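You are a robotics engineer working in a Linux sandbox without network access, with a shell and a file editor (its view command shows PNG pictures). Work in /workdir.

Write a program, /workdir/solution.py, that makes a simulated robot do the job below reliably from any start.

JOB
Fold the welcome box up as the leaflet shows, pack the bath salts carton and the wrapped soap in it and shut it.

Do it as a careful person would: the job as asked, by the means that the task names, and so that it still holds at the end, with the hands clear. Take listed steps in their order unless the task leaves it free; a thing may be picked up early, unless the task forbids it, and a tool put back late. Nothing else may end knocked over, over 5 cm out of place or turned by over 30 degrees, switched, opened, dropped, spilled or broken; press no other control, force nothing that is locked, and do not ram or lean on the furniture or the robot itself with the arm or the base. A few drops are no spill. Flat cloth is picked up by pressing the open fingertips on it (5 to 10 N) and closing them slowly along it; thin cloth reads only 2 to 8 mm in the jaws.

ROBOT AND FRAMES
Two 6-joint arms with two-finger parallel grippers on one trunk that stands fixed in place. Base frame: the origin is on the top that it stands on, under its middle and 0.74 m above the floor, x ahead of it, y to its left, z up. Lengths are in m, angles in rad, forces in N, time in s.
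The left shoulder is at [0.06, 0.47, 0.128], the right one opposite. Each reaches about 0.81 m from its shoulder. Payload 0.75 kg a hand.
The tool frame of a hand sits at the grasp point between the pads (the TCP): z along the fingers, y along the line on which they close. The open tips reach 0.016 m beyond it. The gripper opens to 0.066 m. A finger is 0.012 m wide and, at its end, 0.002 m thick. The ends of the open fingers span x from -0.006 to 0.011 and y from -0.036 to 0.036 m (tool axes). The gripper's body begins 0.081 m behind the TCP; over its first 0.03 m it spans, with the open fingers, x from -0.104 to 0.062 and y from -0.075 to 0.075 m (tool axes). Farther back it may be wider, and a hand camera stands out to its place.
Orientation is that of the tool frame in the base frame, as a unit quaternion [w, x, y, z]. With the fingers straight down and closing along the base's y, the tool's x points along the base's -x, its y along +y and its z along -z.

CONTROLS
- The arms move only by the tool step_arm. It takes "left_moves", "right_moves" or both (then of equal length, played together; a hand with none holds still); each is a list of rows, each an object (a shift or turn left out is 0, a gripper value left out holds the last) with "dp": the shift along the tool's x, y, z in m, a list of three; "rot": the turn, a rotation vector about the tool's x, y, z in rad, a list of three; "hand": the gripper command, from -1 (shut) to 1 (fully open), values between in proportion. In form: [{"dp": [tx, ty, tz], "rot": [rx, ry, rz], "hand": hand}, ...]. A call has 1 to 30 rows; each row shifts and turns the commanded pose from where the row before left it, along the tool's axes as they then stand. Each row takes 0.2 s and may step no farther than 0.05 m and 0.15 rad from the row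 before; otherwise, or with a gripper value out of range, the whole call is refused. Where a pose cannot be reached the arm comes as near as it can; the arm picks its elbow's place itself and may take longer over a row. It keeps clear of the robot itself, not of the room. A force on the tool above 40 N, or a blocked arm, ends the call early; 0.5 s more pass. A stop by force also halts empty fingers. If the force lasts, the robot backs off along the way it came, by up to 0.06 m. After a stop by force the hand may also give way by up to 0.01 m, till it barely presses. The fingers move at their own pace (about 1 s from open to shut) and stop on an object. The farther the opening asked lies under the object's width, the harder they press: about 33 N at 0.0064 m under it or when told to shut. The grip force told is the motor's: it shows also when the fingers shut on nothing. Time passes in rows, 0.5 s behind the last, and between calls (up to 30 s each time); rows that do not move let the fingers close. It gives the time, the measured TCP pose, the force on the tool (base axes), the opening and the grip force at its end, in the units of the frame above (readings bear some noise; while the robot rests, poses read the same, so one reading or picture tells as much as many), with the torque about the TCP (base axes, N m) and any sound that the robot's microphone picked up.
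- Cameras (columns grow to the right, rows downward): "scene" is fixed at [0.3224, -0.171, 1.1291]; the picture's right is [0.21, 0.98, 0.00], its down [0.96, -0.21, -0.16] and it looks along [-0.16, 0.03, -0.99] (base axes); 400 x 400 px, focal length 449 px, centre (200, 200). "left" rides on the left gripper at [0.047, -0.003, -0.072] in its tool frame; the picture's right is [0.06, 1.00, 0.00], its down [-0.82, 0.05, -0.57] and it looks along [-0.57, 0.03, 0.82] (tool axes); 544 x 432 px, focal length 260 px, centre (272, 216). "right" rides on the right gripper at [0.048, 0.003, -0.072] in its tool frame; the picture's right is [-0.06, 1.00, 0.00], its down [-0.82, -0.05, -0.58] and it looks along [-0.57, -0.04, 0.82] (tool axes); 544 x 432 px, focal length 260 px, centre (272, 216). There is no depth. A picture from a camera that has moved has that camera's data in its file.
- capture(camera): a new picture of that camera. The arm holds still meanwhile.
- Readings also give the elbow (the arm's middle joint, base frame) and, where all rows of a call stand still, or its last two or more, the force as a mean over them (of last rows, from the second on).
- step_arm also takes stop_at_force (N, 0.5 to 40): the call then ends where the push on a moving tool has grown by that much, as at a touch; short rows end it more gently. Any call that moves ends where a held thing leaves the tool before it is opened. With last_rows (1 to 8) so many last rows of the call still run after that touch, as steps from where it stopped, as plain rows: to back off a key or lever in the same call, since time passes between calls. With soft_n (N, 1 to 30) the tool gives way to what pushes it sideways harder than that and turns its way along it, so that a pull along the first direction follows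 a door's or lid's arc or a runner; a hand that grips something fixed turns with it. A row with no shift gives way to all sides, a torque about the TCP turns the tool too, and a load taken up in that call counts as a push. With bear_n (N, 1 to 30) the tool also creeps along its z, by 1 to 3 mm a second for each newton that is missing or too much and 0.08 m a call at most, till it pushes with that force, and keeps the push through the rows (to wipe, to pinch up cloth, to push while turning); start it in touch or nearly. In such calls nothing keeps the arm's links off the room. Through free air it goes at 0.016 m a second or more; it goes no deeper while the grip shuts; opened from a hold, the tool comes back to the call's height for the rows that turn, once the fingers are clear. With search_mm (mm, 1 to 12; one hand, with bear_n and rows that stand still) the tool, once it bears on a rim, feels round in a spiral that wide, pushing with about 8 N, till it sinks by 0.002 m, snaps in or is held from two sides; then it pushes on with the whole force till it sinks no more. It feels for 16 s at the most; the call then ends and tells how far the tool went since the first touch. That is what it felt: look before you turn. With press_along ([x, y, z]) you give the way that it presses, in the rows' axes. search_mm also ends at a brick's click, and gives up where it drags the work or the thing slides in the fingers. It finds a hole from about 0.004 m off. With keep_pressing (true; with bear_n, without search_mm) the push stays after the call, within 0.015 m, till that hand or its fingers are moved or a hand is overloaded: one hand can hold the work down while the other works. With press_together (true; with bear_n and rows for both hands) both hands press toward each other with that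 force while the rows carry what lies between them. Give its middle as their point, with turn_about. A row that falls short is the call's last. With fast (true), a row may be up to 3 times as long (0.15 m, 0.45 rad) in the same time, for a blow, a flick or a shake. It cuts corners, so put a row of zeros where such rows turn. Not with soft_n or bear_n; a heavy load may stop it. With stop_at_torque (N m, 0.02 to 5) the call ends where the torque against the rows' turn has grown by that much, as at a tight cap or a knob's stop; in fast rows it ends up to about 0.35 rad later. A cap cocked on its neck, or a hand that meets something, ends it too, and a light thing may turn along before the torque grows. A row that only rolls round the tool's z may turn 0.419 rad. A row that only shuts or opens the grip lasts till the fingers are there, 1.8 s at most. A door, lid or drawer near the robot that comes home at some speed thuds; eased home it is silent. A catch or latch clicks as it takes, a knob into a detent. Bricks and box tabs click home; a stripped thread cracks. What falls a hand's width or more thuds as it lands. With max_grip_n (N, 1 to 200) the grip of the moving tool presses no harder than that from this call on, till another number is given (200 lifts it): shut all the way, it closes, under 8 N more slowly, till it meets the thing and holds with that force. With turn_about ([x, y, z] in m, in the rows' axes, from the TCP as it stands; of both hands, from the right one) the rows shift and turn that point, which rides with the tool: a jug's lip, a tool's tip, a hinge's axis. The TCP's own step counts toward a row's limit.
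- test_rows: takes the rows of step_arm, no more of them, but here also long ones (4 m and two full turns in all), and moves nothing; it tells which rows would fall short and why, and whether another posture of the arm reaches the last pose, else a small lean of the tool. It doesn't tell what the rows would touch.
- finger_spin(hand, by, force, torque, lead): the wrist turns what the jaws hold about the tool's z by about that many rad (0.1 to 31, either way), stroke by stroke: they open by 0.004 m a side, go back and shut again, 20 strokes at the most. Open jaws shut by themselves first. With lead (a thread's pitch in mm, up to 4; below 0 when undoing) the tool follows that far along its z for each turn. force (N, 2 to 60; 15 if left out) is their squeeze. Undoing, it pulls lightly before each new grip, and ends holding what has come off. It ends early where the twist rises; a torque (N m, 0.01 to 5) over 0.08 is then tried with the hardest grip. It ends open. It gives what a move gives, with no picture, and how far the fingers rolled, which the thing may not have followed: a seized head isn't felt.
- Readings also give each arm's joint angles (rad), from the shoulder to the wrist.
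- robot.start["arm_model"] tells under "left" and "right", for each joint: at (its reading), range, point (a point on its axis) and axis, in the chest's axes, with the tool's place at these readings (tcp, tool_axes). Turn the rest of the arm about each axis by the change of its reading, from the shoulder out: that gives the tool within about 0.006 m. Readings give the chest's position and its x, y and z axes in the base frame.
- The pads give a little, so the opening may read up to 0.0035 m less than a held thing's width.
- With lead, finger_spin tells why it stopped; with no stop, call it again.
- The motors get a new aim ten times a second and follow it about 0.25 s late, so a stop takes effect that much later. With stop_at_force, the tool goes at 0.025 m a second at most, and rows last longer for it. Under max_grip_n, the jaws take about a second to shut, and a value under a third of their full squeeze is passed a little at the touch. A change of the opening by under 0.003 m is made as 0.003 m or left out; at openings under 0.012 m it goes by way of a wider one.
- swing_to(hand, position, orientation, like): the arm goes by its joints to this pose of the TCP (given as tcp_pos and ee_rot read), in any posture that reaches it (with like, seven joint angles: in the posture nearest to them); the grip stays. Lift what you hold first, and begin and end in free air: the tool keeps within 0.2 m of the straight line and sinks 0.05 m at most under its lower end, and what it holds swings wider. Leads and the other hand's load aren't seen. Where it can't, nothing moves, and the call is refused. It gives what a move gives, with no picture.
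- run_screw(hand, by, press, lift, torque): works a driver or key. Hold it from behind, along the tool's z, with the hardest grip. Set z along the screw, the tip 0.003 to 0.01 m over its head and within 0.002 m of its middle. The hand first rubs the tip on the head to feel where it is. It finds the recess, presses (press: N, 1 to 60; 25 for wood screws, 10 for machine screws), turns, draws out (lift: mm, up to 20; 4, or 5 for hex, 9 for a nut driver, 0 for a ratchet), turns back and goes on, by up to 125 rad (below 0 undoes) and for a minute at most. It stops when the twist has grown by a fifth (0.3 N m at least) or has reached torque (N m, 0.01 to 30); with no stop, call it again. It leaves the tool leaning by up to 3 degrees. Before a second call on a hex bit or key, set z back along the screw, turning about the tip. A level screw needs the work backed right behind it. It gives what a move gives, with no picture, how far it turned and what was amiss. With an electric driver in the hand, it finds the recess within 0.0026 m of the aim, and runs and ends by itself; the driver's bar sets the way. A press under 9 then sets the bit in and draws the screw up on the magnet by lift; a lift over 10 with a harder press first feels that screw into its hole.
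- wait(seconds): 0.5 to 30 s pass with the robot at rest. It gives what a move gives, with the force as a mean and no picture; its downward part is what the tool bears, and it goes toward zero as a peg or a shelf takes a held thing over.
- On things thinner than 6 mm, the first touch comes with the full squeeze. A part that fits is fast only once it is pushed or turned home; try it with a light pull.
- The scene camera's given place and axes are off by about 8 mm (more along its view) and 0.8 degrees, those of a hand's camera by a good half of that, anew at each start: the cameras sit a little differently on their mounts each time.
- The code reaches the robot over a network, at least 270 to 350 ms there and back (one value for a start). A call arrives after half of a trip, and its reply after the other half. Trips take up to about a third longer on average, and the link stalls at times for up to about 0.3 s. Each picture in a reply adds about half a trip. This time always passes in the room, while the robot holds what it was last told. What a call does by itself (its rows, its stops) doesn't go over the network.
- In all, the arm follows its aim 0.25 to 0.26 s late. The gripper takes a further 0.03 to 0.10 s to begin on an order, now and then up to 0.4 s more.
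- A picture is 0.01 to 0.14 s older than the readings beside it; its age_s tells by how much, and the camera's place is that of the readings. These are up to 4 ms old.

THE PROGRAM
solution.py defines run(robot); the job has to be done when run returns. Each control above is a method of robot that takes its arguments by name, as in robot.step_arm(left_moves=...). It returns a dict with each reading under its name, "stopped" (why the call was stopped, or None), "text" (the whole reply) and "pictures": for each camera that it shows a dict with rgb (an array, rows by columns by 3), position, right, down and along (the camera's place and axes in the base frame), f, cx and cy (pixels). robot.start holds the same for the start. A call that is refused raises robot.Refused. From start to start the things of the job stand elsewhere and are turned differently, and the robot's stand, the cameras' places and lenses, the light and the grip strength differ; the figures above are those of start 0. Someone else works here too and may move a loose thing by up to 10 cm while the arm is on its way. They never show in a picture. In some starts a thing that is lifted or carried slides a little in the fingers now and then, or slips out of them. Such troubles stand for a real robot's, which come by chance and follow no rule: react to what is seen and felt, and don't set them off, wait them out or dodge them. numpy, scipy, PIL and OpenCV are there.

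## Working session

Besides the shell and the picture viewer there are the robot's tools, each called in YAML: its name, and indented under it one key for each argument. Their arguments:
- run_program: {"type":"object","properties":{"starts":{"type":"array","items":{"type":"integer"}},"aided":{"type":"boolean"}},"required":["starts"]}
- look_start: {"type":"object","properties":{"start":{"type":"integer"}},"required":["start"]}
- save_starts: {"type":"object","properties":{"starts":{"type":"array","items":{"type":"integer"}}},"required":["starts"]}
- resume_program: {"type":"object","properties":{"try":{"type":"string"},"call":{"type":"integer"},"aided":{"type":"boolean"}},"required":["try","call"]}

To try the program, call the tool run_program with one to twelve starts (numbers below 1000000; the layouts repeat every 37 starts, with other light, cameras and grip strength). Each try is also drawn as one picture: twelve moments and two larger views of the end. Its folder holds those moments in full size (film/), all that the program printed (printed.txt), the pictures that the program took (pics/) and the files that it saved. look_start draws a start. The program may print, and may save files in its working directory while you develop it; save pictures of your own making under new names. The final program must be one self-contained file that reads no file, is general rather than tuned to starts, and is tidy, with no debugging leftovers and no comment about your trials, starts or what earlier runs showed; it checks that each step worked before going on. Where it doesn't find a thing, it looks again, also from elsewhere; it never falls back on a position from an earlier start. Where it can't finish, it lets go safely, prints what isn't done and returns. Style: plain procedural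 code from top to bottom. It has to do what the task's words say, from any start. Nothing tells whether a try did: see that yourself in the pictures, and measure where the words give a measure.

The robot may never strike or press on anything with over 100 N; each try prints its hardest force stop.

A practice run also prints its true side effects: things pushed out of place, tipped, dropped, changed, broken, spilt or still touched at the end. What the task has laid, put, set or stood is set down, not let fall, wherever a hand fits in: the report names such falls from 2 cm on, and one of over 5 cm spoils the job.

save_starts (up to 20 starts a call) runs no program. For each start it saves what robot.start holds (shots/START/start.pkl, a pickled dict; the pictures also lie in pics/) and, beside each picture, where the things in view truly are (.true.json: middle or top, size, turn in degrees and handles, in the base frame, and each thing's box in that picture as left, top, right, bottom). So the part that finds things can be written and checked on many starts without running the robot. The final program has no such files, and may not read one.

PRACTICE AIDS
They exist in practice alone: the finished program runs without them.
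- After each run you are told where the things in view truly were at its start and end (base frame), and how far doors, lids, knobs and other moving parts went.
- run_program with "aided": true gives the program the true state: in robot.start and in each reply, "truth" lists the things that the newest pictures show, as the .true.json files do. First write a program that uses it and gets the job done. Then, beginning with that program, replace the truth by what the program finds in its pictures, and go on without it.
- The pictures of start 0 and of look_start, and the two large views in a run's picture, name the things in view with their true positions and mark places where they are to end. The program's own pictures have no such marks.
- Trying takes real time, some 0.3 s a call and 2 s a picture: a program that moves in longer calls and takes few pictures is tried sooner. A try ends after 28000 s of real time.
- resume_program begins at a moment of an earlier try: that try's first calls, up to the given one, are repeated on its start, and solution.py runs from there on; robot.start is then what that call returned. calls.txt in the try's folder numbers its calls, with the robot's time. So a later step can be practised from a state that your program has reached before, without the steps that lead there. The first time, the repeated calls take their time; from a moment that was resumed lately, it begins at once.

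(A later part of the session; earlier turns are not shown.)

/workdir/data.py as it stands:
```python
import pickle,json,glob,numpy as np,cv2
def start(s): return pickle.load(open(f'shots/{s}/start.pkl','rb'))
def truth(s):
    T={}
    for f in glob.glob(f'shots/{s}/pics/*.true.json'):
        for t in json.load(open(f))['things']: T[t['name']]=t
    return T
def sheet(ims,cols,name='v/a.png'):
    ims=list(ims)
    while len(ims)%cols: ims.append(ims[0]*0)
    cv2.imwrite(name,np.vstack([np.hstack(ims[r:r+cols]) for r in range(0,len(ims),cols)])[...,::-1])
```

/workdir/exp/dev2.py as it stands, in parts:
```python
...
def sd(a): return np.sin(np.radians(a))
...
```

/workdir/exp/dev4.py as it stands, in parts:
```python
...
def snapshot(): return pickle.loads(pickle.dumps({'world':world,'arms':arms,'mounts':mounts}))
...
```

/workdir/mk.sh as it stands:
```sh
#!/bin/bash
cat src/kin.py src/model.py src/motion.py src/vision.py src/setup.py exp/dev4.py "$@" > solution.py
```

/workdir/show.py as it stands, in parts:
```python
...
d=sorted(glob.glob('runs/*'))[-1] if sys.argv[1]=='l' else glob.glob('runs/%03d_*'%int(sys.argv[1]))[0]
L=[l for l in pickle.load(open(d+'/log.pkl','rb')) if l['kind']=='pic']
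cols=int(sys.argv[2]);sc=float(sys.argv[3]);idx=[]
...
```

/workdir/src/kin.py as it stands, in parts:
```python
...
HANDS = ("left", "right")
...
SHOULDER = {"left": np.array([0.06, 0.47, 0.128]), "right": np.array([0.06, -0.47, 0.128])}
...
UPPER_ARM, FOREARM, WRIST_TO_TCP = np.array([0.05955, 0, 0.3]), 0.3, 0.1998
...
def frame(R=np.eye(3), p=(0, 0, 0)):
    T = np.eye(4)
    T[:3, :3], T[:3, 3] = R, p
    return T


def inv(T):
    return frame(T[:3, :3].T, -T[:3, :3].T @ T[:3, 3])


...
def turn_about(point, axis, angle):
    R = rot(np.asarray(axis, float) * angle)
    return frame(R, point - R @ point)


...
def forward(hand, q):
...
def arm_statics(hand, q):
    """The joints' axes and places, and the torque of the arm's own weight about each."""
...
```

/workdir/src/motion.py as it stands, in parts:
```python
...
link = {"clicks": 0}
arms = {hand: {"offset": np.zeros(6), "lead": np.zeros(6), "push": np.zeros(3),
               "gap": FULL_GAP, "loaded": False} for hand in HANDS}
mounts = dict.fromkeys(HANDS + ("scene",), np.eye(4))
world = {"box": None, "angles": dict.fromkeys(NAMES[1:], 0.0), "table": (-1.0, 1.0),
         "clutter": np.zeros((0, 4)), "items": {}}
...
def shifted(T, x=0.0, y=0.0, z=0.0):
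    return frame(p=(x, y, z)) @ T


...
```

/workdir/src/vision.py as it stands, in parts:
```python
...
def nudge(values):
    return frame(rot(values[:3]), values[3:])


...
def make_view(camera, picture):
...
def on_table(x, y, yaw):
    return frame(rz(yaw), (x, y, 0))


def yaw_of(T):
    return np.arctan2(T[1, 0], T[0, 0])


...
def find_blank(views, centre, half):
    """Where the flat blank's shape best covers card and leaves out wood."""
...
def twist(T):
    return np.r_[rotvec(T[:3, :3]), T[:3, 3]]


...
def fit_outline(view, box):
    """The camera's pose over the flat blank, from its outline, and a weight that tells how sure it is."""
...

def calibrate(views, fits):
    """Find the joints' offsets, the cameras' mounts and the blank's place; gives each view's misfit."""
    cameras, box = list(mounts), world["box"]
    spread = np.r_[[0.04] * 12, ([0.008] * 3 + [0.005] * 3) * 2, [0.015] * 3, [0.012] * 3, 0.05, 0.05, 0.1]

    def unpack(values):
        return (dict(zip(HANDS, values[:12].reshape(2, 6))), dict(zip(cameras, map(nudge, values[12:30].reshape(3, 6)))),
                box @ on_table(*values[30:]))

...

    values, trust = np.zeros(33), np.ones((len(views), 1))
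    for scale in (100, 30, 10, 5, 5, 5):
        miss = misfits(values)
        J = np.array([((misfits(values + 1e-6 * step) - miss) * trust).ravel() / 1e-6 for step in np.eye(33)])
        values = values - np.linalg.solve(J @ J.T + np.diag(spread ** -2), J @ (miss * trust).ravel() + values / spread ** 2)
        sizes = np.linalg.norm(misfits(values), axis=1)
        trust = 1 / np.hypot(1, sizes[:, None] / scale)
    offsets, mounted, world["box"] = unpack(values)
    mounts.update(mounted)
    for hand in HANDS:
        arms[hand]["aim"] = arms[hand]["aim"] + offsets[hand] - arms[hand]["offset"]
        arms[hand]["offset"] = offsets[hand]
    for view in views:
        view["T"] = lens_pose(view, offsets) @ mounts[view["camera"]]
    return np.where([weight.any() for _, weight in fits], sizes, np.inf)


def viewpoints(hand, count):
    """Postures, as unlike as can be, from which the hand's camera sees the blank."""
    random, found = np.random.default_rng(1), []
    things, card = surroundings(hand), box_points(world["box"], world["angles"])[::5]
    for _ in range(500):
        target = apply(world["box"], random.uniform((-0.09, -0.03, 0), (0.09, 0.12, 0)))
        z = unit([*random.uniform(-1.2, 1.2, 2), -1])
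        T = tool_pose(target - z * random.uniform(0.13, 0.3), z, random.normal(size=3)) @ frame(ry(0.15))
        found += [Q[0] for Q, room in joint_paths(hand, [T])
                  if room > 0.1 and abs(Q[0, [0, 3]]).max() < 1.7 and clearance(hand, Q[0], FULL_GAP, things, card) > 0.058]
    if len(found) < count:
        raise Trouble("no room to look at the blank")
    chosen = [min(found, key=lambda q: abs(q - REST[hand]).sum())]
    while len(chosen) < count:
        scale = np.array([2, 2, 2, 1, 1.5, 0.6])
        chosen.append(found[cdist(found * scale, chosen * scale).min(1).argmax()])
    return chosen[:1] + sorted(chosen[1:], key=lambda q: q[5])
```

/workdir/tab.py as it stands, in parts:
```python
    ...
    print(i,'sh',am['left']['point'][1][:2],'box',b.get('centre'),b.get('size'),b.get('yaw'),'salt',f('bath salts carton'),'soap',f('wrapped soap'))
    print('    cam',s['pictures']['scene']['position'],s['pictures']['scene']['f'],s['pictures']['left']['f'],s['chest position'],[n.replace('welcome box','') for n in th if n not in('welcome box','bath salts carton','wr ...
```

run_program:
  starts: [1,3,9,12,30,33]
  aided: true

```text
start 1: the program ran to its end; ended at 85 s after 58 calls; force stops 0; side effects: none; picture: runs/054_start1/film.png
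truly, at the start (base frame, m): welcome box middle [0.113, -0.15, 0.001], turned -110.0 degrees; bath salts carton middle [0.101, 0.134, 0.009], turned 103.0 degrees; welcome box inside top [0.117, -0.151, 0.002], turned -110.0 degrees; wrapped soap middle [0.412, 0.095, 0.009], turned -36.0 degrees; welcome box left lid wing middle [0.306, -0.114, 0.001], turned to 0.0 degrees (shut 90.0, open 0.0); welcome box left back ear middle [0.228, -0.076, 0.001], turned to 0.0 degrees (shut 90.0, open 0.0); welcome box left inner wall middle [0.172, 0.016, 0.001], turned to 0.0 degrees (shut 90.0, open 0.0); welcome box left wall top middle [0.162, -0.013, 0.001], turned to 0.0 degrees (shut 90.0, open 0.0); welcome box left outer wall middle [0.152, -0.042, 0.001], turned to -0.0 degrees (shut 90.0, open 0.0); leaflet middle [0.524, -0.191, 0.133], turned -85.0 degrees; guest shampoo miniature middle [0.44, 0.25, 0.028], turned 171.0 degrees; welcome box lid middle [0.271, -0.206, 0.001], turned to -0.0 degrees (shut 90.0, open 0.0); welcome box tuck flap middle [0.346, -0.233, 0.001], turned to -0.0 degrees (shut 90.0, open 0.0); welcome box back wall middle [0.193, -0.178, 0.001], turned to -0.0 degrees (shut 90.0, open 0.0); welcome box right lid wing middle [0.239, -0.3, 0.001], turned to 0.0 degrees (shut 90.0, open 0.0); welcome box right back ear middle [0.155, -0.279, 0.001], turned to 0.0 degrees (shut 90.0, open 0.0)
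truly, at the end (base frame, m): welcome box middle [0.113, -0.15, 0.001], turned -110.0 degrees; bath salts carton middle [0.101, 0.134, 0.009], turned 103.0 degrees; welcome box inside top [0.117, -0.151, 0.002], turned -110.0 degrees; wrapped soap middle [0.412, 0.095, 0.009], turned -36.0 degrees; welcome box right lid wing middle [0.239, -0.3, 0.001], turned to 0.0 degrees (shut 90.0, open 0.0); welcome box right back ear middle [0.155, -0.279, 0.001], turned to 0.0 degrees (shut 90.0, open 0.0); welcome box lid middle [0.271, -0.206, 0.001], turned to -0.0 degrees (shut 90.0, open 0.0); welcome box back wall middle [0.193, -0.178, 0.001], turned to -0.0 degrees (shut 90.0, open 0.0); welcome box tuck flap middle [0.346, -0.233, 0.001], turned to -0.0 degrees (shut 90.0, open 0.0); welcome box right outer wall middle [0.074, -0.257, 0.001], turned to -0.0 degrees (shut 90.0, open 0.0); welcome box right wall top middle [0.064, -0.286, 0.001], turned to 0.0 degrees (shut 90.0, open 0.0); guest shampoo miniature middle [0.44, 0.25, 0.028], turned 171.0 degrees; welcome box right inner wall middle [0.054, -0.315, 0.001], turned to 0.0 degrees (shut 90.0, open 0.0); welcome box left lid wing middle [0.306, -0.114, 0.001], turned to 0.0 degrees (shut 90.0, open 0.0); welcome box left back ear middle [0.228, -0.076, 0.001], turned to 0.0 degrees (shut 90.0, open 0.0); leaflet middle [0.524, -0.191, 0.133], turned -85.0 degrees
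truly, parts that move: welcome box left lid wing turns from 90 (shut) to 0 (open) degrees: 0 at the start, 0 to 0 on the way, 0 at the end; welcome box left back ear turns from 90 (shut) to 0 (open) degrees: 0 at the start, 0 to 0 on the way, 0 at the end; welcome box left inner wall turns from 90 (shut) to 0 (open) degrees: 0 at the start, 0 to 0 on the way, 0 at the end; welcome box left wall top turns from 90 (shut) to 0 (open) degrees: 0 at the start, 0 to 0 on the way, 0 at the end; welcome box left outer wall turns from 90 (shut) to 0 (open) degrees: -0 at the start, -0 to -0 on the way, -0 at the end; welcome box lid turns from 90 (shut) to 0 (open) degrees: -0 at the start, -0 to -0 on the way, -0 at the end; welcome box tuck flap turns from 90 (shut) to 0 (open) degrees: -0 at the start, -0 to -0 on the way, -0 at the end; welcome box back wall turns from 90 (shut) to 0 (open) degrees: -0 at the start, -0 to -0 on the way, -0 at the end

start 3: the program ran to its end; ended at 85 s after 58 calls; force stops 0; side effects: none; picture: runs/054_start3/film.png
truly, at the start (base frame, m): welcome box middle [0.038, -0.194, 0.001], turned -115.0 degrees; bath salts carton middle [0.212, 0.24, 0.009], turned -174.0 degrees; welcome box inside top [0.042, -0.196, 0.002], turned -115.0 degrees; wrapped soap middle [0.324, 0.088, 0.009], turned 144.0 degrees; welcome box left inner wall middle [0.113, -0.035, 0.001], turned to 0.0 degrees (shut 90.0, open 0.0); welcome box left back ear middle [0.159, -0.132, 0.001], turned to 0.0 degrees (shut 90.0, open 0.0); welcome box left lid wing middle [0.234, -0.177, 0.001], turned to 0.0 degrees (shut 90.0, open 0.0); welcome box left wall top middle [0.1, -0.063, 0.001], turned to 0.0 degrees (shut 90.0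, open 0.0); welcome box left outer wall middle [0.087, -0.091, 0.001], turned to -0.0 degrees (shut 90.0, open 0.0); leaflet middle [0.499, -0.213, 0.133], turned -85.0 degrees; welcome box tuck flap middle [0.263, -0.3, 0.001], turned to -0.0 degrees (shut 90.0, open 0.0); welcome box lid middle [0.19, -0.266, 0.001], turned to -0.0 degrees (shut 90.0, open 0.0); welcome box left front ear middle [0.009, -0.061, 0.001], turned to -0.0 degrees (shut 90.0, open 0.0); welcome box right lid wing middle [0.15, -0.356, 0.001], turned to 0.0 degrees (shut 90.0, open 0.0); welcome box back wall middle [0.115, -0.23, 0.001], turned to -0.0 degrees (shut 90.0, open 0.0); welcome box right back ear middle [0.067, -0.327, 0.001], turned to 0.0 degrees (shut 90.0, open 0.0)
truly, at the end (base frame, m): welcome box middle [0.038, -0.194, 0.001], turned -115.0 degrees; bath salts carton middle [0.212, 0.24, 0.009], turned -174.0 degrees; welcome box inside top [0.042, -0.196, 0.002], turned -115.0 degrees; wrapped soap middle [0.324, 0.088, 0.009], turned 144.0 degrees; welcome box lid middle [0.19, -0.266, 0.001], turned to -0.0 degrees (shut 90.0, open 0.0); welcome box left lid wing middle [0.234, -0.177, 0.001], turned to 0.0 degrees (shut 90.0, open 0.0); welcome box back wall middle [0.115, -0.23, 0.001], turned to -0.0 degrees (shut 90.0, open 0.0); welcome box right lid wing middle [0.15, -0.356, 0.001], turned to 0.0 degrees (shut 90.0, open 0.0); welcome box left back ear middle [0.159, -0.132, 0.001], turned to 0.0 degrees (shut 90.0, open 0.0); leaflet middle [0.499, -0.213, 0.133], turned -85.0 degrees; guest shampoo miniature middle [0.44, 0.25, 0.028], turned 171.0 degrees; welcome box right back ear middle [0.067, -0.327, 0.001], turned to 0.0 degrees (shut 90.0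, open 0.0); welcome box left outer wall middle [0.087, -0.091, 0.001], turned to -0.0 degrees (shut 90.0, open 0.0); welcome box right outer wall middle [-0.01, -0.298, 0.001], turned to -0.0 degrees (shut 90.0, open 0.0); welcome box left wall top middle [0.1, -0.063, 0.001], turned to 0.0 degrees (shut 90.0, open 0.0); welcome box right wall top middle [-0.024, -0.326, 0.001], turned to 0.0 degrees (shut 90.0, open 0.0)
truly, parts that move: welcome box left inner wall turns from 90 (shut) to 0 (open) degrees: 0 at the start, 0 to 0 on the way, 0 at the end; welcome box left back ear turns from 90 (shut) to 0 (open) degrees: 0 at the start, 0 to 0 on the way, 0 at the end; welcome box left lid wing turns from 90 (shut) to 0 (open) degrees: 0 at the start, 0 to 0 on the way, 0 at the end; welcome box left wall top turns from 90 (shut) to 0 (open) degrees: 0 at the start, 0 to 0 on the way, 0 at the end; welcome box left outer wall turns from 90 (shut) to 0 (open) degrees: -0 at the start, -0 to -0 on the way, -0 at the end; welcome box tuck flap turns from 90 (shut) to 0 (open) degrees: -0 at the start, -0 to -0 on the way, -0 at the end; welcome box lid turns from 90 (shut) to 0 (open) degrees: -0 at the start, -0 to -0 on the way, -0 at the end; welcome box left front ear turns from 90 (shut) to 0 (open) degrees: -0 at the start, -0 to -0 on the way, -0 at the end

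start 9: the program ran to its end; ended at 91 s after 60 calls; force stops 0; side effects: none; picture: runs/054_start9/film.png
truly, at the start (base frame, m): welcome box middle [0.236, 0.016, 0.001], turned 90.0 degrees; bath salts carton middle [0.262, -0.17, 0.011], turned -15.0 degrees; welcome box inside top [0.232, 0.016, 0.002], turned 90.0 degrees; wrapped soap middle [0.053, -0.134, 0.01], turned 11.0 degrees; welcome box front wall middle [0.32, 0.016, 0.001], turned to 0.0 degrees (shut 90.0, open 0.0); welcome box right front ear middle [0.319, 0.124, 0.001], turned to -0.0 degrees (shut 90.0, open 0.0); welcome box left front ear middle [0.319, -0.092, 0.001], turned to -0.0 degrees (shut 90.0, open 0.0); welcome box right outer wall middle [0.236, 0.13, 0.001], turned to -0.0 degrees (shut 90.0, open 0.0); welcome box left outer wall middle [0.236, -0.099, 0.001], turned to -0.0 degrees (shut 90.0, open 0.0); welcome box right wall top middle [0.236, 0.161, 0.001], turned to -0.0 degrees (shut 90.0, open 0.0); welcome box left wall top middle [0.236, -0.129, 0.001], turned to -0.0 degrees (shut 90.0, open 0.0); welcome box back wall middle [0.151, 0.016, 0.001], turned to -0.0 degrees (shut 90.0, open 0.0); welcome box right inner wall middle [0.236, 0.192, 0.001], turned to -0.0 degrees (shut 90.0, open 0.0); welcome box left inner wall middle [0.236, -0.16, 0.001], turned to -0.0 degrees (shut 90.0, open 0.0); welcome box right back ear middle [0.153, 0.124, 0.001], turned to 0.0 degrees (shut 90.0, open 0.0); welcome box left back ear middle [0.153, -0.092, 0.001], turned to 0.0 degrees (shut 90.0, open 0.0)
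truly, at the end (base frame, m): welcome box middle [0.236, 0.016, 0.001], turned 90.0 degrees; bath salts carton middle [0.262, -0.17, 0.011], turned -15.0 degrees; welcome box inside top [0.232, 0.016, 0.002], turned 90.0 degrees; wrapped soap middle [0.053, -0.134, 0.01], turned 11.0 degrees; welcome box right inner wall middle [0.236, 0.192, 0.001], turned to -0.0 degrees (shut 90.0, open 0.0); welcome box right wall top middle [0.236, 0.161, 0.001], turned to -0.0 degrees (shut 90.0, open 0.0); welcome box left inner wall middle [0.236, -0.16, 0.001], turned to -0.0 degrees (shut 90.0, open 0.0); welcome box right outer wall middle [0.236, 0.13, 0.001], turned to -0.0 degrees (shut 90.0, open 0.0); welcome box left wall top middle [0.236, -0.129, 0.001], turned to -0.0 degrees (shut 90.0, open 0.0); welcome box right back ear middle [0.153, 0.124, 0.001], turned to 0.0 degrees (shut 90.0, open 0.0); welcome box right front ear middle [0.319, 0.124, 0.001], turned to -0.0 degrees (shut 90.0, open 0.0); welcome box left outer wall middle [0.236, -0.099, 0.001], turned to -0.0 degrees (shut 90.0, open 0.0); welcome box left back ear middle [0.153, -0.092, 0.001], turned to 0.0 degrees (shut 90.0, open 0.0); welcome box left front ear middle [0.319, -0.092, 0.001], turned to -0.0 degrees (shut 90.0, open 0.0); welcome box right lid wing middle [0.066, 0.115, 0.001], turned to 0.0 degrees (shut 90.0, open 0.0); welcome box left lid wing middle [0.066, -0.083, 0.001], turned to -0.0 degrees (shut 90.0, open 0.0)
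truly, parts that move: welcome box front wall turns from 90 (shut) to 0 (open) degrees: 0 at the start, 0 to 0 on the way, 0 at the end; welcome box right front ear turns from 90 (shut) to 0 (open) degrees: -0 at the start, -0 to -0 on the way, -0 at the end; welcome box left front ear turns from 90 (shut) to 0 (open) degrees: -0 at the start, -0 to -0 on the way, -0 at the end; welcome box right outer wall turns from 90 (shut) to 0 (open) degrees: -0 at the start, -0 to -0 on the way, -0 at the end; welcome box left outer wall turns from 90 (shut) to 0 (open) degrees: -0 at the start, -0 to -0 on the way, -0 at the end; welcome box right wall top turns from 90 (shut) to 0 (open) degrees: -0 at the start, -0 to -0 on the way, -0 at the end; welcome box left wall top turns from 90 (shut) to 0 (open) degrees: -0 at the start, -0 to -0 on the way, -0 at the end; welcome box back wall turns from 90 (shut) to 0 (open) degrees: -0 at the start, -0 to -0 on the way, -0 at the end

start 12: the program ran to its end; ended at 78 s after 52 calls; force stops 0; side effects: none; picture: runs/054_start12/film.png
truly, at the start (base frame, m): welcome box middle [0.215, 0.034, 0.001], turned 98.0 degrees; bath salts carton middle [0.115, -0.314, 0.009], turned -32.0 degrees; welcome box inside top [0.212, 0.034, 0.002], turned 98.0 degrees; wrapped soap middle [0.015, -0.176, 0.009], turned -127.0 degrees; welcome box left inner wall middle [0.24, -0.14, 0.001], turned to 0.0 degrees (shut 90.0, open 0.0); welcome box left wall top middle [0.236, -0.11, 0.001], turned to 0.0 degrees (shut 90.0, open 0.0); welcome box left outer wall middle [0.231, -0.079, 0.001], turned to -0.0 degrees (shut 90.0, open 0.0); welcome box right inner wall middle [0.191, 0.208, 0.001], turned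 to 0.0 degrees (shut 90.0, open 0.0); welcome box left front ear middle [0.313, -0.061, 0.001], turned to -0.0 degrees (shut 90.0, open 0.0); welcome box right front ear middle [0.283, 0.153, 0.001], turned to -0.0 degrees (shut 90.0, open 0.0); welcome box left back ear middle [0.148, -0.084, 0.001], turned to 0.0 degrees (shut 90.0, open 0.0); welcome box right wall top middle [0.195, 0.178, 0.001], turned to 0.0 degrees (shut 90.0, open 0.0)
truly, at the end (base frame, m): welcome box middle [0.215, 0.034, 0.001], turned 98.0 degrees; bath salts carton middle [0.115, -0.314, 0.009], turned -32.0 degrees; welcome box inside top [0.212, 0.034, 0.002], turned 98.0 degrees; wrapped soap middle [0.015, -0.176, 0.009], turned -127.0 degrees; welcome box right inner wall middle [0.191, 0.208, 0.001], turned to 0.0 degrees (shut 90.0, open 0.0); welcome box right wall top middle [0.195, 0.178, 0.001], turned to 0.0 degrees (shut 90.0, open 0.0); welcome box right outer wall middle [0.2, 0.148, 0.001], turned to -0.0 degrees (shut 90.0, open 0.0); welcome box right front ear middle [0.283, 0.153, 0.001], turned to -0.0 degrees (shut 90.0, open 0.0); welcome box left inner wall middle [0.24, -0.14, 0.001], turned to 0.0 degrees (shut 90.0, open 0.0); welcome box left wall top middle [0.236, -0.11, 0.001], turned to 0.0 degrees (shut 90.0, open 0.0); welcome box right back ear middle [0.118, 0.13, 0.001], turned to 0.0 degrees (shut 90.0, open 0.0); welcome box left outer wall middle [0.231, -0.079, 0.001], turned to -0.0 degrees (shut 90.0, open 0.0); welcome box left back ear middle [0.148, -0.084, 0.001], turned to 0.0 degrees (shut 90.0, open 0.0); welcome box left front ear middle [0.313, -0.061, 0.001], turned to -0.0 degrees (shut 90.0, open 0.0); welcome box front wall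 middle [0.299, 0.046, 0.001], turned to 0.0 degrees (shut 90.0, open 0.0); welcome box left lid wing middle [0.061, -0.087, 0.001], turned to 0.0 degrees (shut 90.0, open 0.0)
truly, parts that move: welcome box left inner wall turns from 90 (shut) to 0 (open) degrees: 0 at the start, 0 to 0 on the way, 0 at the end; welcome box left wall top turns from 90 (shut) to 0 (open) degrees: 0 at the start, 0 to 0 on the way, 0 at the end; welcome box left outer wall turns from 90 (shut) to 0 (open) degrees: -0 at the start, -0 to -0 on the way, -0 at the end; welcome box right inner wall turns from 90 (shut) to 0 (open) degrees: 0 at the start, 0 to 0 on the way, 0 at the end; welcome box left front ear turns from 90 (shut) to 0 (open) degrees: -0 at the start, -0 to -0 on the way, -0 at the end; welcome box right front ear turns from 90 (shut) to 0 (open) degrees: -0 at the start, -0 to -0 on the way, -0 at the end; welcome box left back ear turns from 90 (shut) to 0 (open) degrees: 0 at the start, 0 to 0 on the way, 0 at the end; welcome box right wall top turns from 90 (shut) to 0 (open) degrees: 0 at the start, 0 to 0 on the way, 0 at the end

start 30: the program ran to its end; ended at 87 s after 61 calls; force stops 0; side effects: none; picture: runs/054_start30/film.png
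truly, at the start (base frame, m): welcome box middle [0.027, -0.164, 0.001], turned -124.0 degrees; bath salts carton middle [0.12, 0.197, 0.009], turned 160.0 degrees; welcome box inside top [0.03, -0.166, 0.002], turned -124.0 degrees; wrapped soap middle [0.314, 0.083, 0.009], turned -20.0 degrees; guest shampoo miniature middle [0.39, 0.3, 0.028], turned 171.0 degrees; leaflet middle [0.428, -0.211, 0.133], turned -85.0 degrees; welcome box tuck flap middle [0.232, -0.303, 0.001], turned to -0.0 degrees (shut 90.0, open 0.0); welcome box lid middle [0.166, -0.258, 0.001], turned to -0.0 degrees (shut 90.0, open 0.0); welcome box left lid wing middle [0.223, -0.177, 0.001], turned to 0.0 degrees (shut 90.0, open 0.0); welcome box right lid wing middle [0.112, -0.341, 0.001], turned to 0.0 degrees (shut 90.0, open 0.0); welcome box back wall middle [0.097, -0.211, 0.001], turned to -0.0 degrees (shut 90.0, open 0.0); welcome box left back ear middle [0.156, -0.121, 0.001], turned to 0.0 degrees (shut 90.0, open 0.0); welcome box right back ear middle [0.035, -0.3, 0.001], turned to 0.0 degrees (shut 90.0, open 0.0)
truly, at the end (base frame, m): welcome box middle [0.027, -0.164, 0.001], turned -124.0 degrees; bath salts carton middle [0.12, 0.197, 0.009], turned 160.0 degrees; welcome box inside top [0.03, -0.166, 0.002], turned -124.0 degrees; wrapped soap middle [0.314, 0.083, 0.009], turned -20.0 degrees; leaflet middle [0.428, -0.211, 0.133], turned -85.0 degrees; welcome box tuck flap middle [0.232, -0.303, 0.001], turned to -0.0 degrees (shut 90.0, open 0.0); welcome box lid middle [0.166, -0.258, 0.001], turned to -0.0 degrees (shut 90.0, open 0.0); welcome box left lid wing middle [0.223, -0.177, 0.001], turned to 0.0 degrees (shut 90.0, open 0.0); guest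 shampoo miniature middle [0.39, 0.3, 0.028], turned 171.0 degrees; welcome box right lid wing middle [0.112, -0.341, 0.001], turned to 0.0 degrees (shut 90.0, open 0.0); welcome box back wall middle [0.097, -0.211, 0.001], turned to -0.0 degrees (shut 90.0, open 0.0); welcome box left back ear middle [0.156, -0.121, 0.001], turned to 0.0 degrees (shut 90.0, open 0.0); welcome box right back ear middle [0.035, -0.3, 0.001], turned to 0.0 degrees (shut 90.0, open 0.0); welcome box left outer wall middle [0.091, -0.069, 0.001], turned to -0.0 degrees (shut 90.0, open 0.0); welcome box left wall top middle [0.108, -0.044, 0.001], turned to 0.0 degrees (shut 90.0, open 0.0); welcome box right outer wall middle [-0.037, -0.259, 0.001], turned to -0.0 degrees (shut 90.0, open 0.0)
truly, parts that move: welcome box tuck flap turns from 90 (shut) to 0 (open) degrees: -0 at the start, -0 to -0 on the way, -0 at the end; welcome box lid turns from 90 (shut) to 0 (open) degrees: -0 at the start, -0 to -0 on the way, -0 at the end; welcome box left lid wing turns from 90 (shut) to 0 (open) degrees: 0 at the start, 0 to 0 on the way, 0 at the end; welcome box right lid wing turns from 90 (shut) to 0 (open) degrees: 0 at the start, 0 to 0 on the way, 0 at the end; welcome box back wall turns from 90 (shut) to 0 (open) degrees: -0 at the start, -0 to -0 on the way, -0 at the end; welcome box left back ear turns from 90 (shut) to 0 (open) degrees: 0 at the start, 0 to 0 on the way, 0 at the end; welcome box right back ear turns from 90 (shut) to 0 (open) degrees: 0 at the start, 0 to 0 on the way, 0 at the end; welcome box left outer wall turns from 90 (shut) to 0 (open) degrees: -0 at the start, -0 to -0 on the way, -0 at the end

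start 33: the program ran to its end; ended at 82 s after 57 calls; force stops 0; side effects: none; picture: runs/054_start33/film.png
truly, at the start (base frame, m): welcome box middle [0.028, -0.167, 0.001], turned -113.0 degrees; bath salts carton middle [0.07, 0.153, 0.009], turned 2.0 degrees; welcome box inside top [0.031, -0.169, 0.002], turned -113.0 degrees; wrapped soap middle [0.371, 0.151, 0.009], turned -140.0 degrees; welcome box left lid wing middle [0.222, -0.141, 0.001], turned to 0.0 degrees (shut 90.0, open 0.0); welcome box left back ear middle [0.146, -0.099, 0.001], turned to 0.0 degrees (shut 90.0, open 0.0); welcome box left inner wall middle [0.096, -0.005, 0.001], turned to 0.0 degrees (shut 90.0, open 0.0); welcome box left wall top middle [0.084, -0.033, 0.001], turned to 0.0 degrees (shut 90.0, open 0.0); leaflet middle [0.5, -0.201, 0.133], turned -94.0 degrees; welcome box left outer wall middle [0.072, -0.061, 0.001], turned to -0.0 degrees (shut 90.0, open 0.0); welcome box tuck flap middle [0.256, -0.263, 0.001], turned to -0.0 degrees (shut 90.0, open 0.0); welcome box lid middle [0.182, -0.232, 0.001], turned to -0.0 degrees (shut 90.0, open 0.0); guest shampoo miniature middle [0.44, 0.25, 0.028], turned 171.0 degrees; welcome box back wall middle [0.106, -0.2, 0.001], turned to -0.0 degrees (shut 90.0, open 0.0); welcome box right lid wing middle [0.146, -0.324, 0.001], turned to 0.0 degrees (shut 90.0, open 0.0); welcome box left front ear middle [-0.007, -0.035, 0.001], turned to -0.0 degrees (shut 90.0, open 0.0)
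truly, at the end (base frame, m): welcome box middle [0.028, -0.167, 0.001], turned -113.0 degrees; bath salts carton middle [0.07, 0.153, 0.009], turned 2.0 degrees; welcome box inside top [0.031, -0.169, 0.002], turned -113.0 degrees; wrapped soap middle [0.371, 0.151, 0.009], turned -140.0 degrees; welcome box tuck flap middle [0.256, -0.263, 0.001], turned to -0.0 degrees (shut 90.0, open 0.0); welcome box lid middle [0.182, -0.232, 0.001], turned to -0.0 degrees (shut 90.0, open 0.0); welcome box right lid wing middle [0.146, -0.324, 0.001], turned to 0.0 degrees (shut 90.0, open 0.0); welcome box left lid wing middle [0.222, -0.141, 0.001], turned to 0.0 degrees (shut 90.0, open 0.0); welcome box back wall middle [0.106, -0.2, 0.001], turned to -0.0 degrees (shut 90.0, open 0.0); welcome box right back ear middle [0.062, -0.299, 0.001], turned to 0.0 degrees (shut 90.0, open 0.0); leaflet middle [0.5, -0.201, 0.133], turned -94.0 degrees; welcome box left back ear middle [0.146, -0.099, 0.001], turned to 0.0 degrees (shut 90.0, open 0.0); guest shampoo miniature middle [0.44, 0.25, 0.028], turned 171.0 degrees; welcome box right outer wall middle [-0.017, -0.273, 0.001], turned to -0.0 degrees (shut 90.0, open 0.0); welcome box left outer wall middle [0.072, -0.061, 0.001], turned to -0.0 degrees (shut 90.0, open 0.0); welcome box right wall top middle [-0.029, -0.301, 0.001], turned to 0.0 degrees (shut 90.0, open 0.0)
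truly, parts that move: welcome box left lid wing turns from 90 (shut) to 0 (open) degrees: 0 at the start, 0 to 0 on the way, 0 at the end; welcome box left back ear turns from 90 (shut) to 0 (open) degrees: 0 at the start, 0 to 0 on the way, 0 at the end; welcome box left inner wall turns from 90 (shut) to 0 (open) degrees: 0 at the start, 0 to 0 on the way, 0 at the end; welcome box left wall top turns from 90 (shut) to 0 (open) degrees: 0 at the start, 0 to 0 on the way, 0 at the end; welcome box left outer wall turns from 90 (shut) to 0 (open) degrees: -0 at the start, -0 to -0 on the way, -0 at the end; welcome box tuck flap turns from 90 (shut) to 0 (open) degrees: -0 at the start, -0 to -0 on the way, -0 at the end; welcome box lid turns from 90 (shut) to 0 (open) degrees: -0 at the start, -0 to -0 on the way, -0 at the end; welcome box back wall turns from 90 (shut) to 0 (open) degrees: -0 at the start, -0 to -0 on the way, -0 at the end
```

```bash
cd /workdir; for d in runs/054*; do echo $d; cat $d/log.txt; done
```

```text
runs/054_start1
58 [1.5 1.2 0.2 2.6 1.8 1.9 2.4 2.4 2.6 1.6 2.5 1.1 2.1 1.4 1.5 1.7 1.9 1.4 3. ] [-1.7  3.1] [-0.1  0.  -0.1 -0.2  0.6 -3.8] [-1.6 -0.2 -0.   3.5  1.3 -0.6] 4
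runs/054_start12
52 [2.3 1.4 0.2 3.  1.5 1.1 2.6 3.  3.  1.2 2.3 1.  2.2 1.2 1.1 1.5 1.  2.3 1.7] [-1.   1.2] [-1.8  0.1  0.3  4.  -1.1  1. ] [-0.2 -0.2  0.2  0.7 -0.   1.2] 5
runs/054_start3
58 [1.1 0.4 0.4 1.  0.8 0.6 0.8 1.  0.8 0.6 0.8 0.7 1.1 1.  1.8 1.1 0.8 1.6 0.6] [-0.5 -0.1] [ 0.2  0.3  0.   0.7  1.5 -3. ] [ 0.1 -0.1 -0.   0.9 -0.6  2.3] 5
runs/054_start30
61 [0.9 0.4 0.4 1.2 1.  1.1 1.6 1.2 1.4 1.2 1.  0.5 0.9 0.5 0.8 1.4 1.7 0.8 0.7] [-3.4  0.7] [ 0.2 -0.5  0.3 -0.8  1.   2.9] [-0.8 -0.1  0.1  2.7  0.2  1.4] 5
runs/054_start33
57 [1.7 0.9 0.3 0.9 1.1 1.5 1.3 1.2 1.4 0.7 0.6 1.1 1.  1.8 1.5 1.6 1.7 0.8 1.3] [6.9 0.4] [ 1.3  0.2 -0.3 -3.  -0.7 -0.3] [-0.5 -0.3  0.2  1.9 -1.7 -0.2] 4
runs/054_start9
60 [0.9 0.8 0.1 0.7 0.9 0.9 1.5 1.2 1.1 1.2 0.9 0.4 0.6 0.7 0.6 0.5 0.6 0.7 0.5] [2.  0.4] [-0.3  0.1  0.   0.6 -0.9 -0.3] [-1.1 -0.1  0.1  2.5 -0.3  1.6] 4
```

```bash
cd /workdir && cat > lib.py <<'E'
from data import *
import time,sys
for f in ['src/kin.py','src/model.py','src/motion.py','src/vision.py','src/track.py','src/setup.py','src/steps.py','exp/dev4.py']:
    try: exec(open(f).read())
    except FileNotFoundError: pass
log=print
def pics(run): return [l for l in pickle.load(open(glob.glob('runs/'+run+'*')[0]+'/log.pkl','rb')) if l['kind']=='pic']
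def restore(l,cal=None):
    cal=cal or l
    for h in HANDS:
        arms[h].update(l['arms'][h]);arms[h]['offset']=cal['arms'][h]['offset'];arms[h]['lens']=cal['arms'][h]['lens']
    mounts.update(cal['mounts']);link['reply']=l['r'];world.update(pickle.loads(pickle.dumps(l['world'])))
    v=make_view(l['cam'],dict(l['pic'],rgb=cv2.imdecode(l['pic']['rgb'],1)));v['truth']={t['name'].replace('welcome box ',''):t for t in l['truth'] or []};return v
E
cat > tc1.py <<'E'
exec(open('lib.py').read())
import inspect
src=open('src/vision.py').read();src=src[src.index('def calibrate'):src.index('def viewpoints')].replace('    offsets, mounted, world["box"] = unpack','    D["cov"]=np.linalg.inv(J @ J.T + np.diag(spread ** -2));D["v"]=values\n    offsets, mounted, world["box"] = unpack');exec(src)
for s in (1,3,9,12,30,33):
    L=pics('054_start%d/'%s+'../054_start%d'%s) if 0 else [l for l in pickle.load(open('runs/054_start%d/log.pkl'%s,'rb')) if l['kind']=='pic']
    V=[restore(l) for l in L];near=(*world["box"][:2, 3], yaw_of(world["box"]))
    calibrate(V,[fit_outline(v,find_blank([v],near,(0.08,0.08,0.2))[0]) for v in V]);F=[fit_outline(v,world['box']) for v in V];m=calibrate(V,F)
    b=truth(s)['welcome box'];sd=np.sqrt(np.diag(D['cov']))
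    print(s,((world['box'][:2,3]-b['centre'][:2])*1000).round(1),'yaw',np.degrees(yaw_of(world['box'])).round(1),b['yaw'],'sd box',(sd[30:]*1000).round(1),'off',np.degrees(sd[:12]).round(2),'mount',(sd[15:18]*1000).round(1),(D['v'][12:24]*1000).round(1),L[0]['r']['chest position'],L[0]['r']['chest axes'][0])
    R=np.array([twist(inv(world['box']@T)@v['T']) for v,(T,w) in zip(V,F) if v['camera']!='scene']);print('   raw resid mrad/mm',(np.abs(R).mean(0)*1000).round(2))
    pickle.dump(snapshot(),open('runs/054_start%d/cal.pkl'%s,'wb'))
E
python3 tc1.py
```

```text
1 [-1.7  3.1] yaw -110.1 -110.0 sd box [0.4 0.7 1.5] off [0.08 0.14 0.14 0.06 0.07 0.46 0.11 0.13 0.15 0.05 0.1  0.46] mount [0.6 0.5 0.7] [ 3.  -0.9 -4.   0.4 -1.8  5.9 -2.8 -6.8 -5.4  0.5  4.9 -1.2] [-0.0, -0.0, 0.1281] [1.0, 0.0, 0.0]
   raw resid mrad/mm [3.71 3.11 1.92 1.01 1.41 0.53]
3 [-0.5 -0.1] yaw -114.8 -115.0 sd box [0.5 0.6 1.8] off [0.07 0.19 0.2  0.07 0.09 0.46 0.12 0.12 0.22 0.05 0.16 0.46] mount [0.5 0.6 0.9] [-2.5  2.8  0.  -3.9 -2.8  2.1 -4.7  7.4  7.5 -2.3 -0.6 -0.2] [-0.0, -0.0, 0.1281] [1.0, 0.0, 0.0]
   raw resid mrad/mm [1.47 1.36 1.27 0.51 0.55 0.47]
9 [2.  0.4] yaw 89.8 90.0 sd box [0.4 0.6 1.2] off [0.08 0.1  0.1  0.05 0.06 0.46 0.07 0.11 0.1  0.05 0.05 0.46] mount [0.6 0.4 0.4] [ 8.1  5.   3.   1.9 -1.3 -3.4  2.8 -1.7  0.   0.8 -1.1  7.6] [0.0, 0.0001, 0.128] [1.0, 0.0, 0.0]
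   raw resid mrad/mm [1.09 1.22 0.71 0.46 0.28 0.31]
12 [-1.   1.2] yaw 97.7 98.0 sd box [0.4 0.6 1.6] off [0.09 0.12 0.11 0.05 0.07 0.46 0.09 0.12 0.12 0.05 0.07 0.46] mount [0.6 0.5 0.5] [ 0.9 -7.3 -4.1 -1.4 -2.2  0.  -1.4  3.7  3.9 -1.7 -0.4  1.5] [-0.0001, -0.0, 0.1282] [1.0, 0.0, 0.0]
   raw resid mrad/mm [2.69 2.51 1.91 1.12 0.98 0.69]
30 [-3.4  0.7] yaw -124.0 -124.0 sd box [0.5 0.6 1.9] off [0.09 0.22 0.24 0.07 0.11 0.46 0.13 0.12 0.23 0.05 0.16 0.46] mount [0.5 0.6 1.1] [-1.9 -6.6 -2.5  2.5 -2.2  1.7  0.6 -3.3 -0.4 -4.9  2.2  5. ] [-0.0001, -0.0, 0.1279] [1.0, 0.0, 0.0]
   raw resid mrad/mm [1.69 1.27 0.99 0.47 0.48 0.21]
33 [6.9 0.4] yaw -112.6 -113.0 sd box [0.5 0.7 1.8] off [0.1  0.17 0.18 0.06 0.1  0.46 0.13 0.12 0.19 0.06 0.14 0.47] mount [0.6 0.6 0.9] [ 0.3  4.6  2.9  0.7 -2.3 -3.  -0.5 -5.4 -4.3  2.4  2.6  7.3] [0.0, -0.0002, 0.1281] [1.0, 0.0, 0.0]
   raw resid mrad/mm [2.24 1.56 1.66 0.87 0.88 0.35]
```

```bash
cd /workdir && cat > tc2.py <<'E'
exec(open('lib.py').read())
from scipy.optimize import least_squares
for s in (1,3,9,12,30,33):
    L=[l for l in pickle.load(open('runs/054_start%d/log.pkl'%s,'rb')) if l['kind']=='pic'];cal=pickle.load(open('runs/054_start%d/cal.pkl'%s,'rb'))
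    V=[restore(l,cal) for l in L];B=cal['world']['box'];F=[fit_outline(v,B) for v in V];b=truth(s)['welcome box'];B=frame(B[:3,:3],[*b['centre'][:2],0])
    print(s,[np.round(j['point'],4) for j in (start(s)['arm_model']['left']['joints'][:2] if 'joints' in start(s)['arm_model']['left'] else [])])
    for h in HANDS:
        O=[(v,T,w,arm_statics(h,v['joints'])[2],l['arms'][h]['lead']) for v,(T,w),l in zip(V,F,L) if v['camera']==h]
        for mode in (0,1,2,3):
            def res(x): return np.concatenate([w@twist(inv(B@on_table(0,0,x[15])@T)@shifted(forward(h,v['joints']+x[:6]+(mode==2)*x[16:22]*np.tanh(g/0.05)+(mode==3)*x[16:22]*ld),*(x[12:15]*(1 if mode==1 else 0.02)))@arms[h]['lens']@nudge(x[6:12])) for v,T,w,g,ld in O]+[x/np.r_[[.04]*6,[.008]*3,[.005]*3,[.02]*3,.005,[.01]*6]])
            r=least_squares(res,np.zeros(22));sd=np.sqrt(np.diag(np.linalg.inv(r.jac.T@r.jac)))
            print('  ',h[0],mode,'cost %.0f'%(2*r.cost),end='')
            if mode==1: print(' base',(r.x[12:15]*1000).round(1),'+-',(sd[12:15]*1000).round(1),'yaw %.2f'%np.degrees(r.x[15]),end='')
            if mode==0: print(' yaw %.2f'%np.degrees(r.x[15]),end='')
        print()
E
python3 tc2.py
```

```text
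1 []
   l 0 cost 19 yaw 0.28   l 1 cost 12 base [ 3.5  0.1 -2.6] +- [3.2 1.  1.2] yaw 0.01   l 2 cost 18   l 3 cost 17
   r 0 cost 75 yaw -0.33   r 1 cost 24 base [ 2.7 -4.5 -0. ] +- [1.8 0.5 0.9] yaw 0.02   r 2 cost 70   r 3 cost 70
3 []
   l 0 cost 10 yaw 0.02   l 1 cost 8 base [-0.5 -0.9  0.8] +- [3.6 1.2 1.8] yaw -0.01   l 2 cost 8   l 3 cost 8
   r 0 cost 14 yaw -0.07   r 1 cost 14 base [0.3 0.3 0.2] +- [1.5 0.5 0.9] yaw -0.00   r 2 cost 13   r 3 cost 13
9 []
   l 0 cost 13 yaw -0.24   l 1 cost 12 base [-2.2 -0.8 -0.4] +- [2.4 1.1 1. ] yaw 0.00   l 2 cost 13   l 3 cost 11
   r 0 cost 9 yaw 0.19   r 1 cost 7 base [-1.9 -0.2  0.4] +- [2.5 1.1 0.7] yaw 0.02   r 2 cost 9   r 3 cost 8
12 []
   l 0 cost 61 yaw -0.22   l 1 cost 31 base [-1.3 -4.2 -0.6] +- [2.3 1.  1. ] yaw 0.02   l 2 cost 56   l 3 cost 53
   r 0 cost 7 yaw 0.14   r 1 cost 4 base [-1.3  1.5 -0.6] +- [2.7 1.  0.9] yaw 0.01   r 2 cost 6   r 3 cost 6
30 []
   l 0 cost 15 yaw 0.26   l 1 cost 11 base [ 3.7 -0.8 -3.4] +- [3.5 1.1 2. ] yaw 0.01   l 2 cost 13   l 3 cost 13
   r 0 cost 20 yaw -0.43   r 1 cost 10 base [ 3.5 -1.1  1. ] +- [1.7 0.5 0.8] yaw 0.01   r 2 cost 20   r 3 cost 19
33 []
   l 0 cost 13 yaw -0.46   l 1 cost 6 base [-4.   1.9 -1.2] +- [3.5 1.  1.8] yaw -0.03   l 2 cost 13   l 3 cost 12
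   r 0 cost 34 yaw 0.95   r 1 cost 17 base [-6.6 -1.3 -0.5] +- [1.7 0.5 1. ] yaw 0.01   r 2 cost 34   r 3 cost 33
```

```bash
cd /workdir && cat > tc2.py <<'E'
exec(open('lib.py').read())
from scipy.optimize import least_squares
for s in (1,3,9,12,30,33):
    L=[l for l in pickle.load(open('runs/054_start%d/log.pkl'%s,'rb')) if l['kind']=='pic'];cal=pickle.load(open('runs/054_start%d/cal.pkl'%s,'rb'))
    V=[restore(l,cal) for l in L];B=cal['world']['box'];F=[fit_outline(v,B) for v in V];b=truth(s)['welcome box'];B=frame(B[:3,:3],[*b['centre'][:2],0])
    for h in HANDS:
        O=[(v,T,w) for v,(T,w) in zip(V,F) if v['camera']==h];print(s,h[0],end='')
        for mode in (0,1,2):
            def fw(q,x):
                global FOREARM,UPPER_ARM
                FOREARM=0.3+(mode==2)*x[16];UPPER_ARM=np.array([0.05955,0,0.3+(mode==2)*x[17]]);T=forward(h,q+x[:6]);FOREARM=0.3;UPPER_ARM=np.array([0.05955,0,0.3])
                return shifted(turn_about(SHOULDER[h]*[1,1,0],[x[16],x[17],0],mode==1)@T,*x[12:15])
            def res(x): return np.concatenate([3*w@twist(inv(B@on_table(0,0,x[15])@T)@fw(v['joints'],x)@arms[h]['lens']@nudge(x[6:12])) for v,T,w in O]+[x/np.r_[[.04]*6,[.008]*3,[.005]*3,[.02]*3,.005,[.01]*2]])
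            r=least_squares(res,np.zeros(18));sd=np.sqrt(np.diag(np.linalg.inv(r.jac.T@r.jac)))
            print(' |',mode,'cost %.0f'%(2*r.cost),end='')
            if mode==0: print(' base',(r.x[12:15]*1000).round(1),end='')
            else: print((r.x[14:18][[0,2,3]]*1000).round(1),(sd[16:]*1000).round(1),end='')
        print()
E
python3 tc2.py
```

```text
1 l | 0 cost 61 base [ 3.7  0.3 -2.4] | 1 cost 39[-1.7  1.3  4.3] [1.2 1. ] | 2 cost 50[-2.9 -1.1 -0.8] [0.4 0.3]
1 r | 0 cost 178 base [ 2.7 -4.5 -0.1] | 1 cost 56[-0.4  4.4  3.8] [0.6 0.6] | 2 cost 156[-0.1 -1.2 -2. ] [0.3 0.4]
3 l | 0 cost 46 base [-0.3 -0.8  0.9] | 1 cost 25[-0.1  5.6 -1.6] [1.8 1.3] | 2 cost 30[ 0.6 -1.3 -1.5] [0.5 0.4]
3 r | 0 cost 96 base [0.3 0.3 0.3] | 1 cost 33[-0.1  2.   3.3] [0.6 0.6] | 2 cost 88[ 0.4 -0.7 -1.3] [0.4 0.4]
9 l | 0 cost 88 base [-2.2 -0.9 -0.4] | 1 cost 33[-0.9  1.7 -4.1] [0.9 0.8] | 2 cost 59[-1.  -1.5 -1.1] [0.3 0.4]
9 r | 0 cost 29 base [-1.9 -0.3  0.4] | 1 cost 28[ 0.3  1.  -0.9] [0.9 0.9] | 2 cost 24[ 0.4 -0.5 -0.9] [0.3 0.4]
12 l | 0 cost 234 base [-1.3 -4.2 -0.6] | 1 cost 37[-0.3  7.2 -4.6] [0.9 0.8] | 2 cost 152[-0.9 -2.7 -4.7] [0.3 0.6]
12 r | 0 cost 28 base [-1.3  1.5 -0.6] | 1 cost 17[-0.8  2.8 -1.9] [0.9 0.7] | 2 cost 28[-0.5  0.2  0.4] [0.4 0.4]
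30 l | 0 cost 75 base [ 3.9 -0.7 -3.3] | 1 cost 21[-0.5  1.6  8.8] [1.9 1.4] | 2 cost 67[-3.9 -0.4  0.9] [0.4 0.4]
30 r | 0 cost 58 base [ 3.5 -1.1  1. ] | 1 cost 30[ 0.5  3.1 -0.8] [0.6 0.5] | 2 cost 53[ 1.3 -0.2 -1.1] [0.6 0.5]
33 l | 0 cost 28 base [-4.   1.9 -1.2] | 1 cost 24[-0.9 -2.6  0.2] [1.8 1.2] | 2 cost 27[-1.2 -0.1  0.3] [0.4 0.4]
33 r | 0 cost 119 base [-6.6 -1.3 -0.4] | 1 cost 29[-0.6  0.9  6. ] [0.8 0.7] | 2 cost 117[-0.3  0.  -0.5] [0.5 0.5]
```

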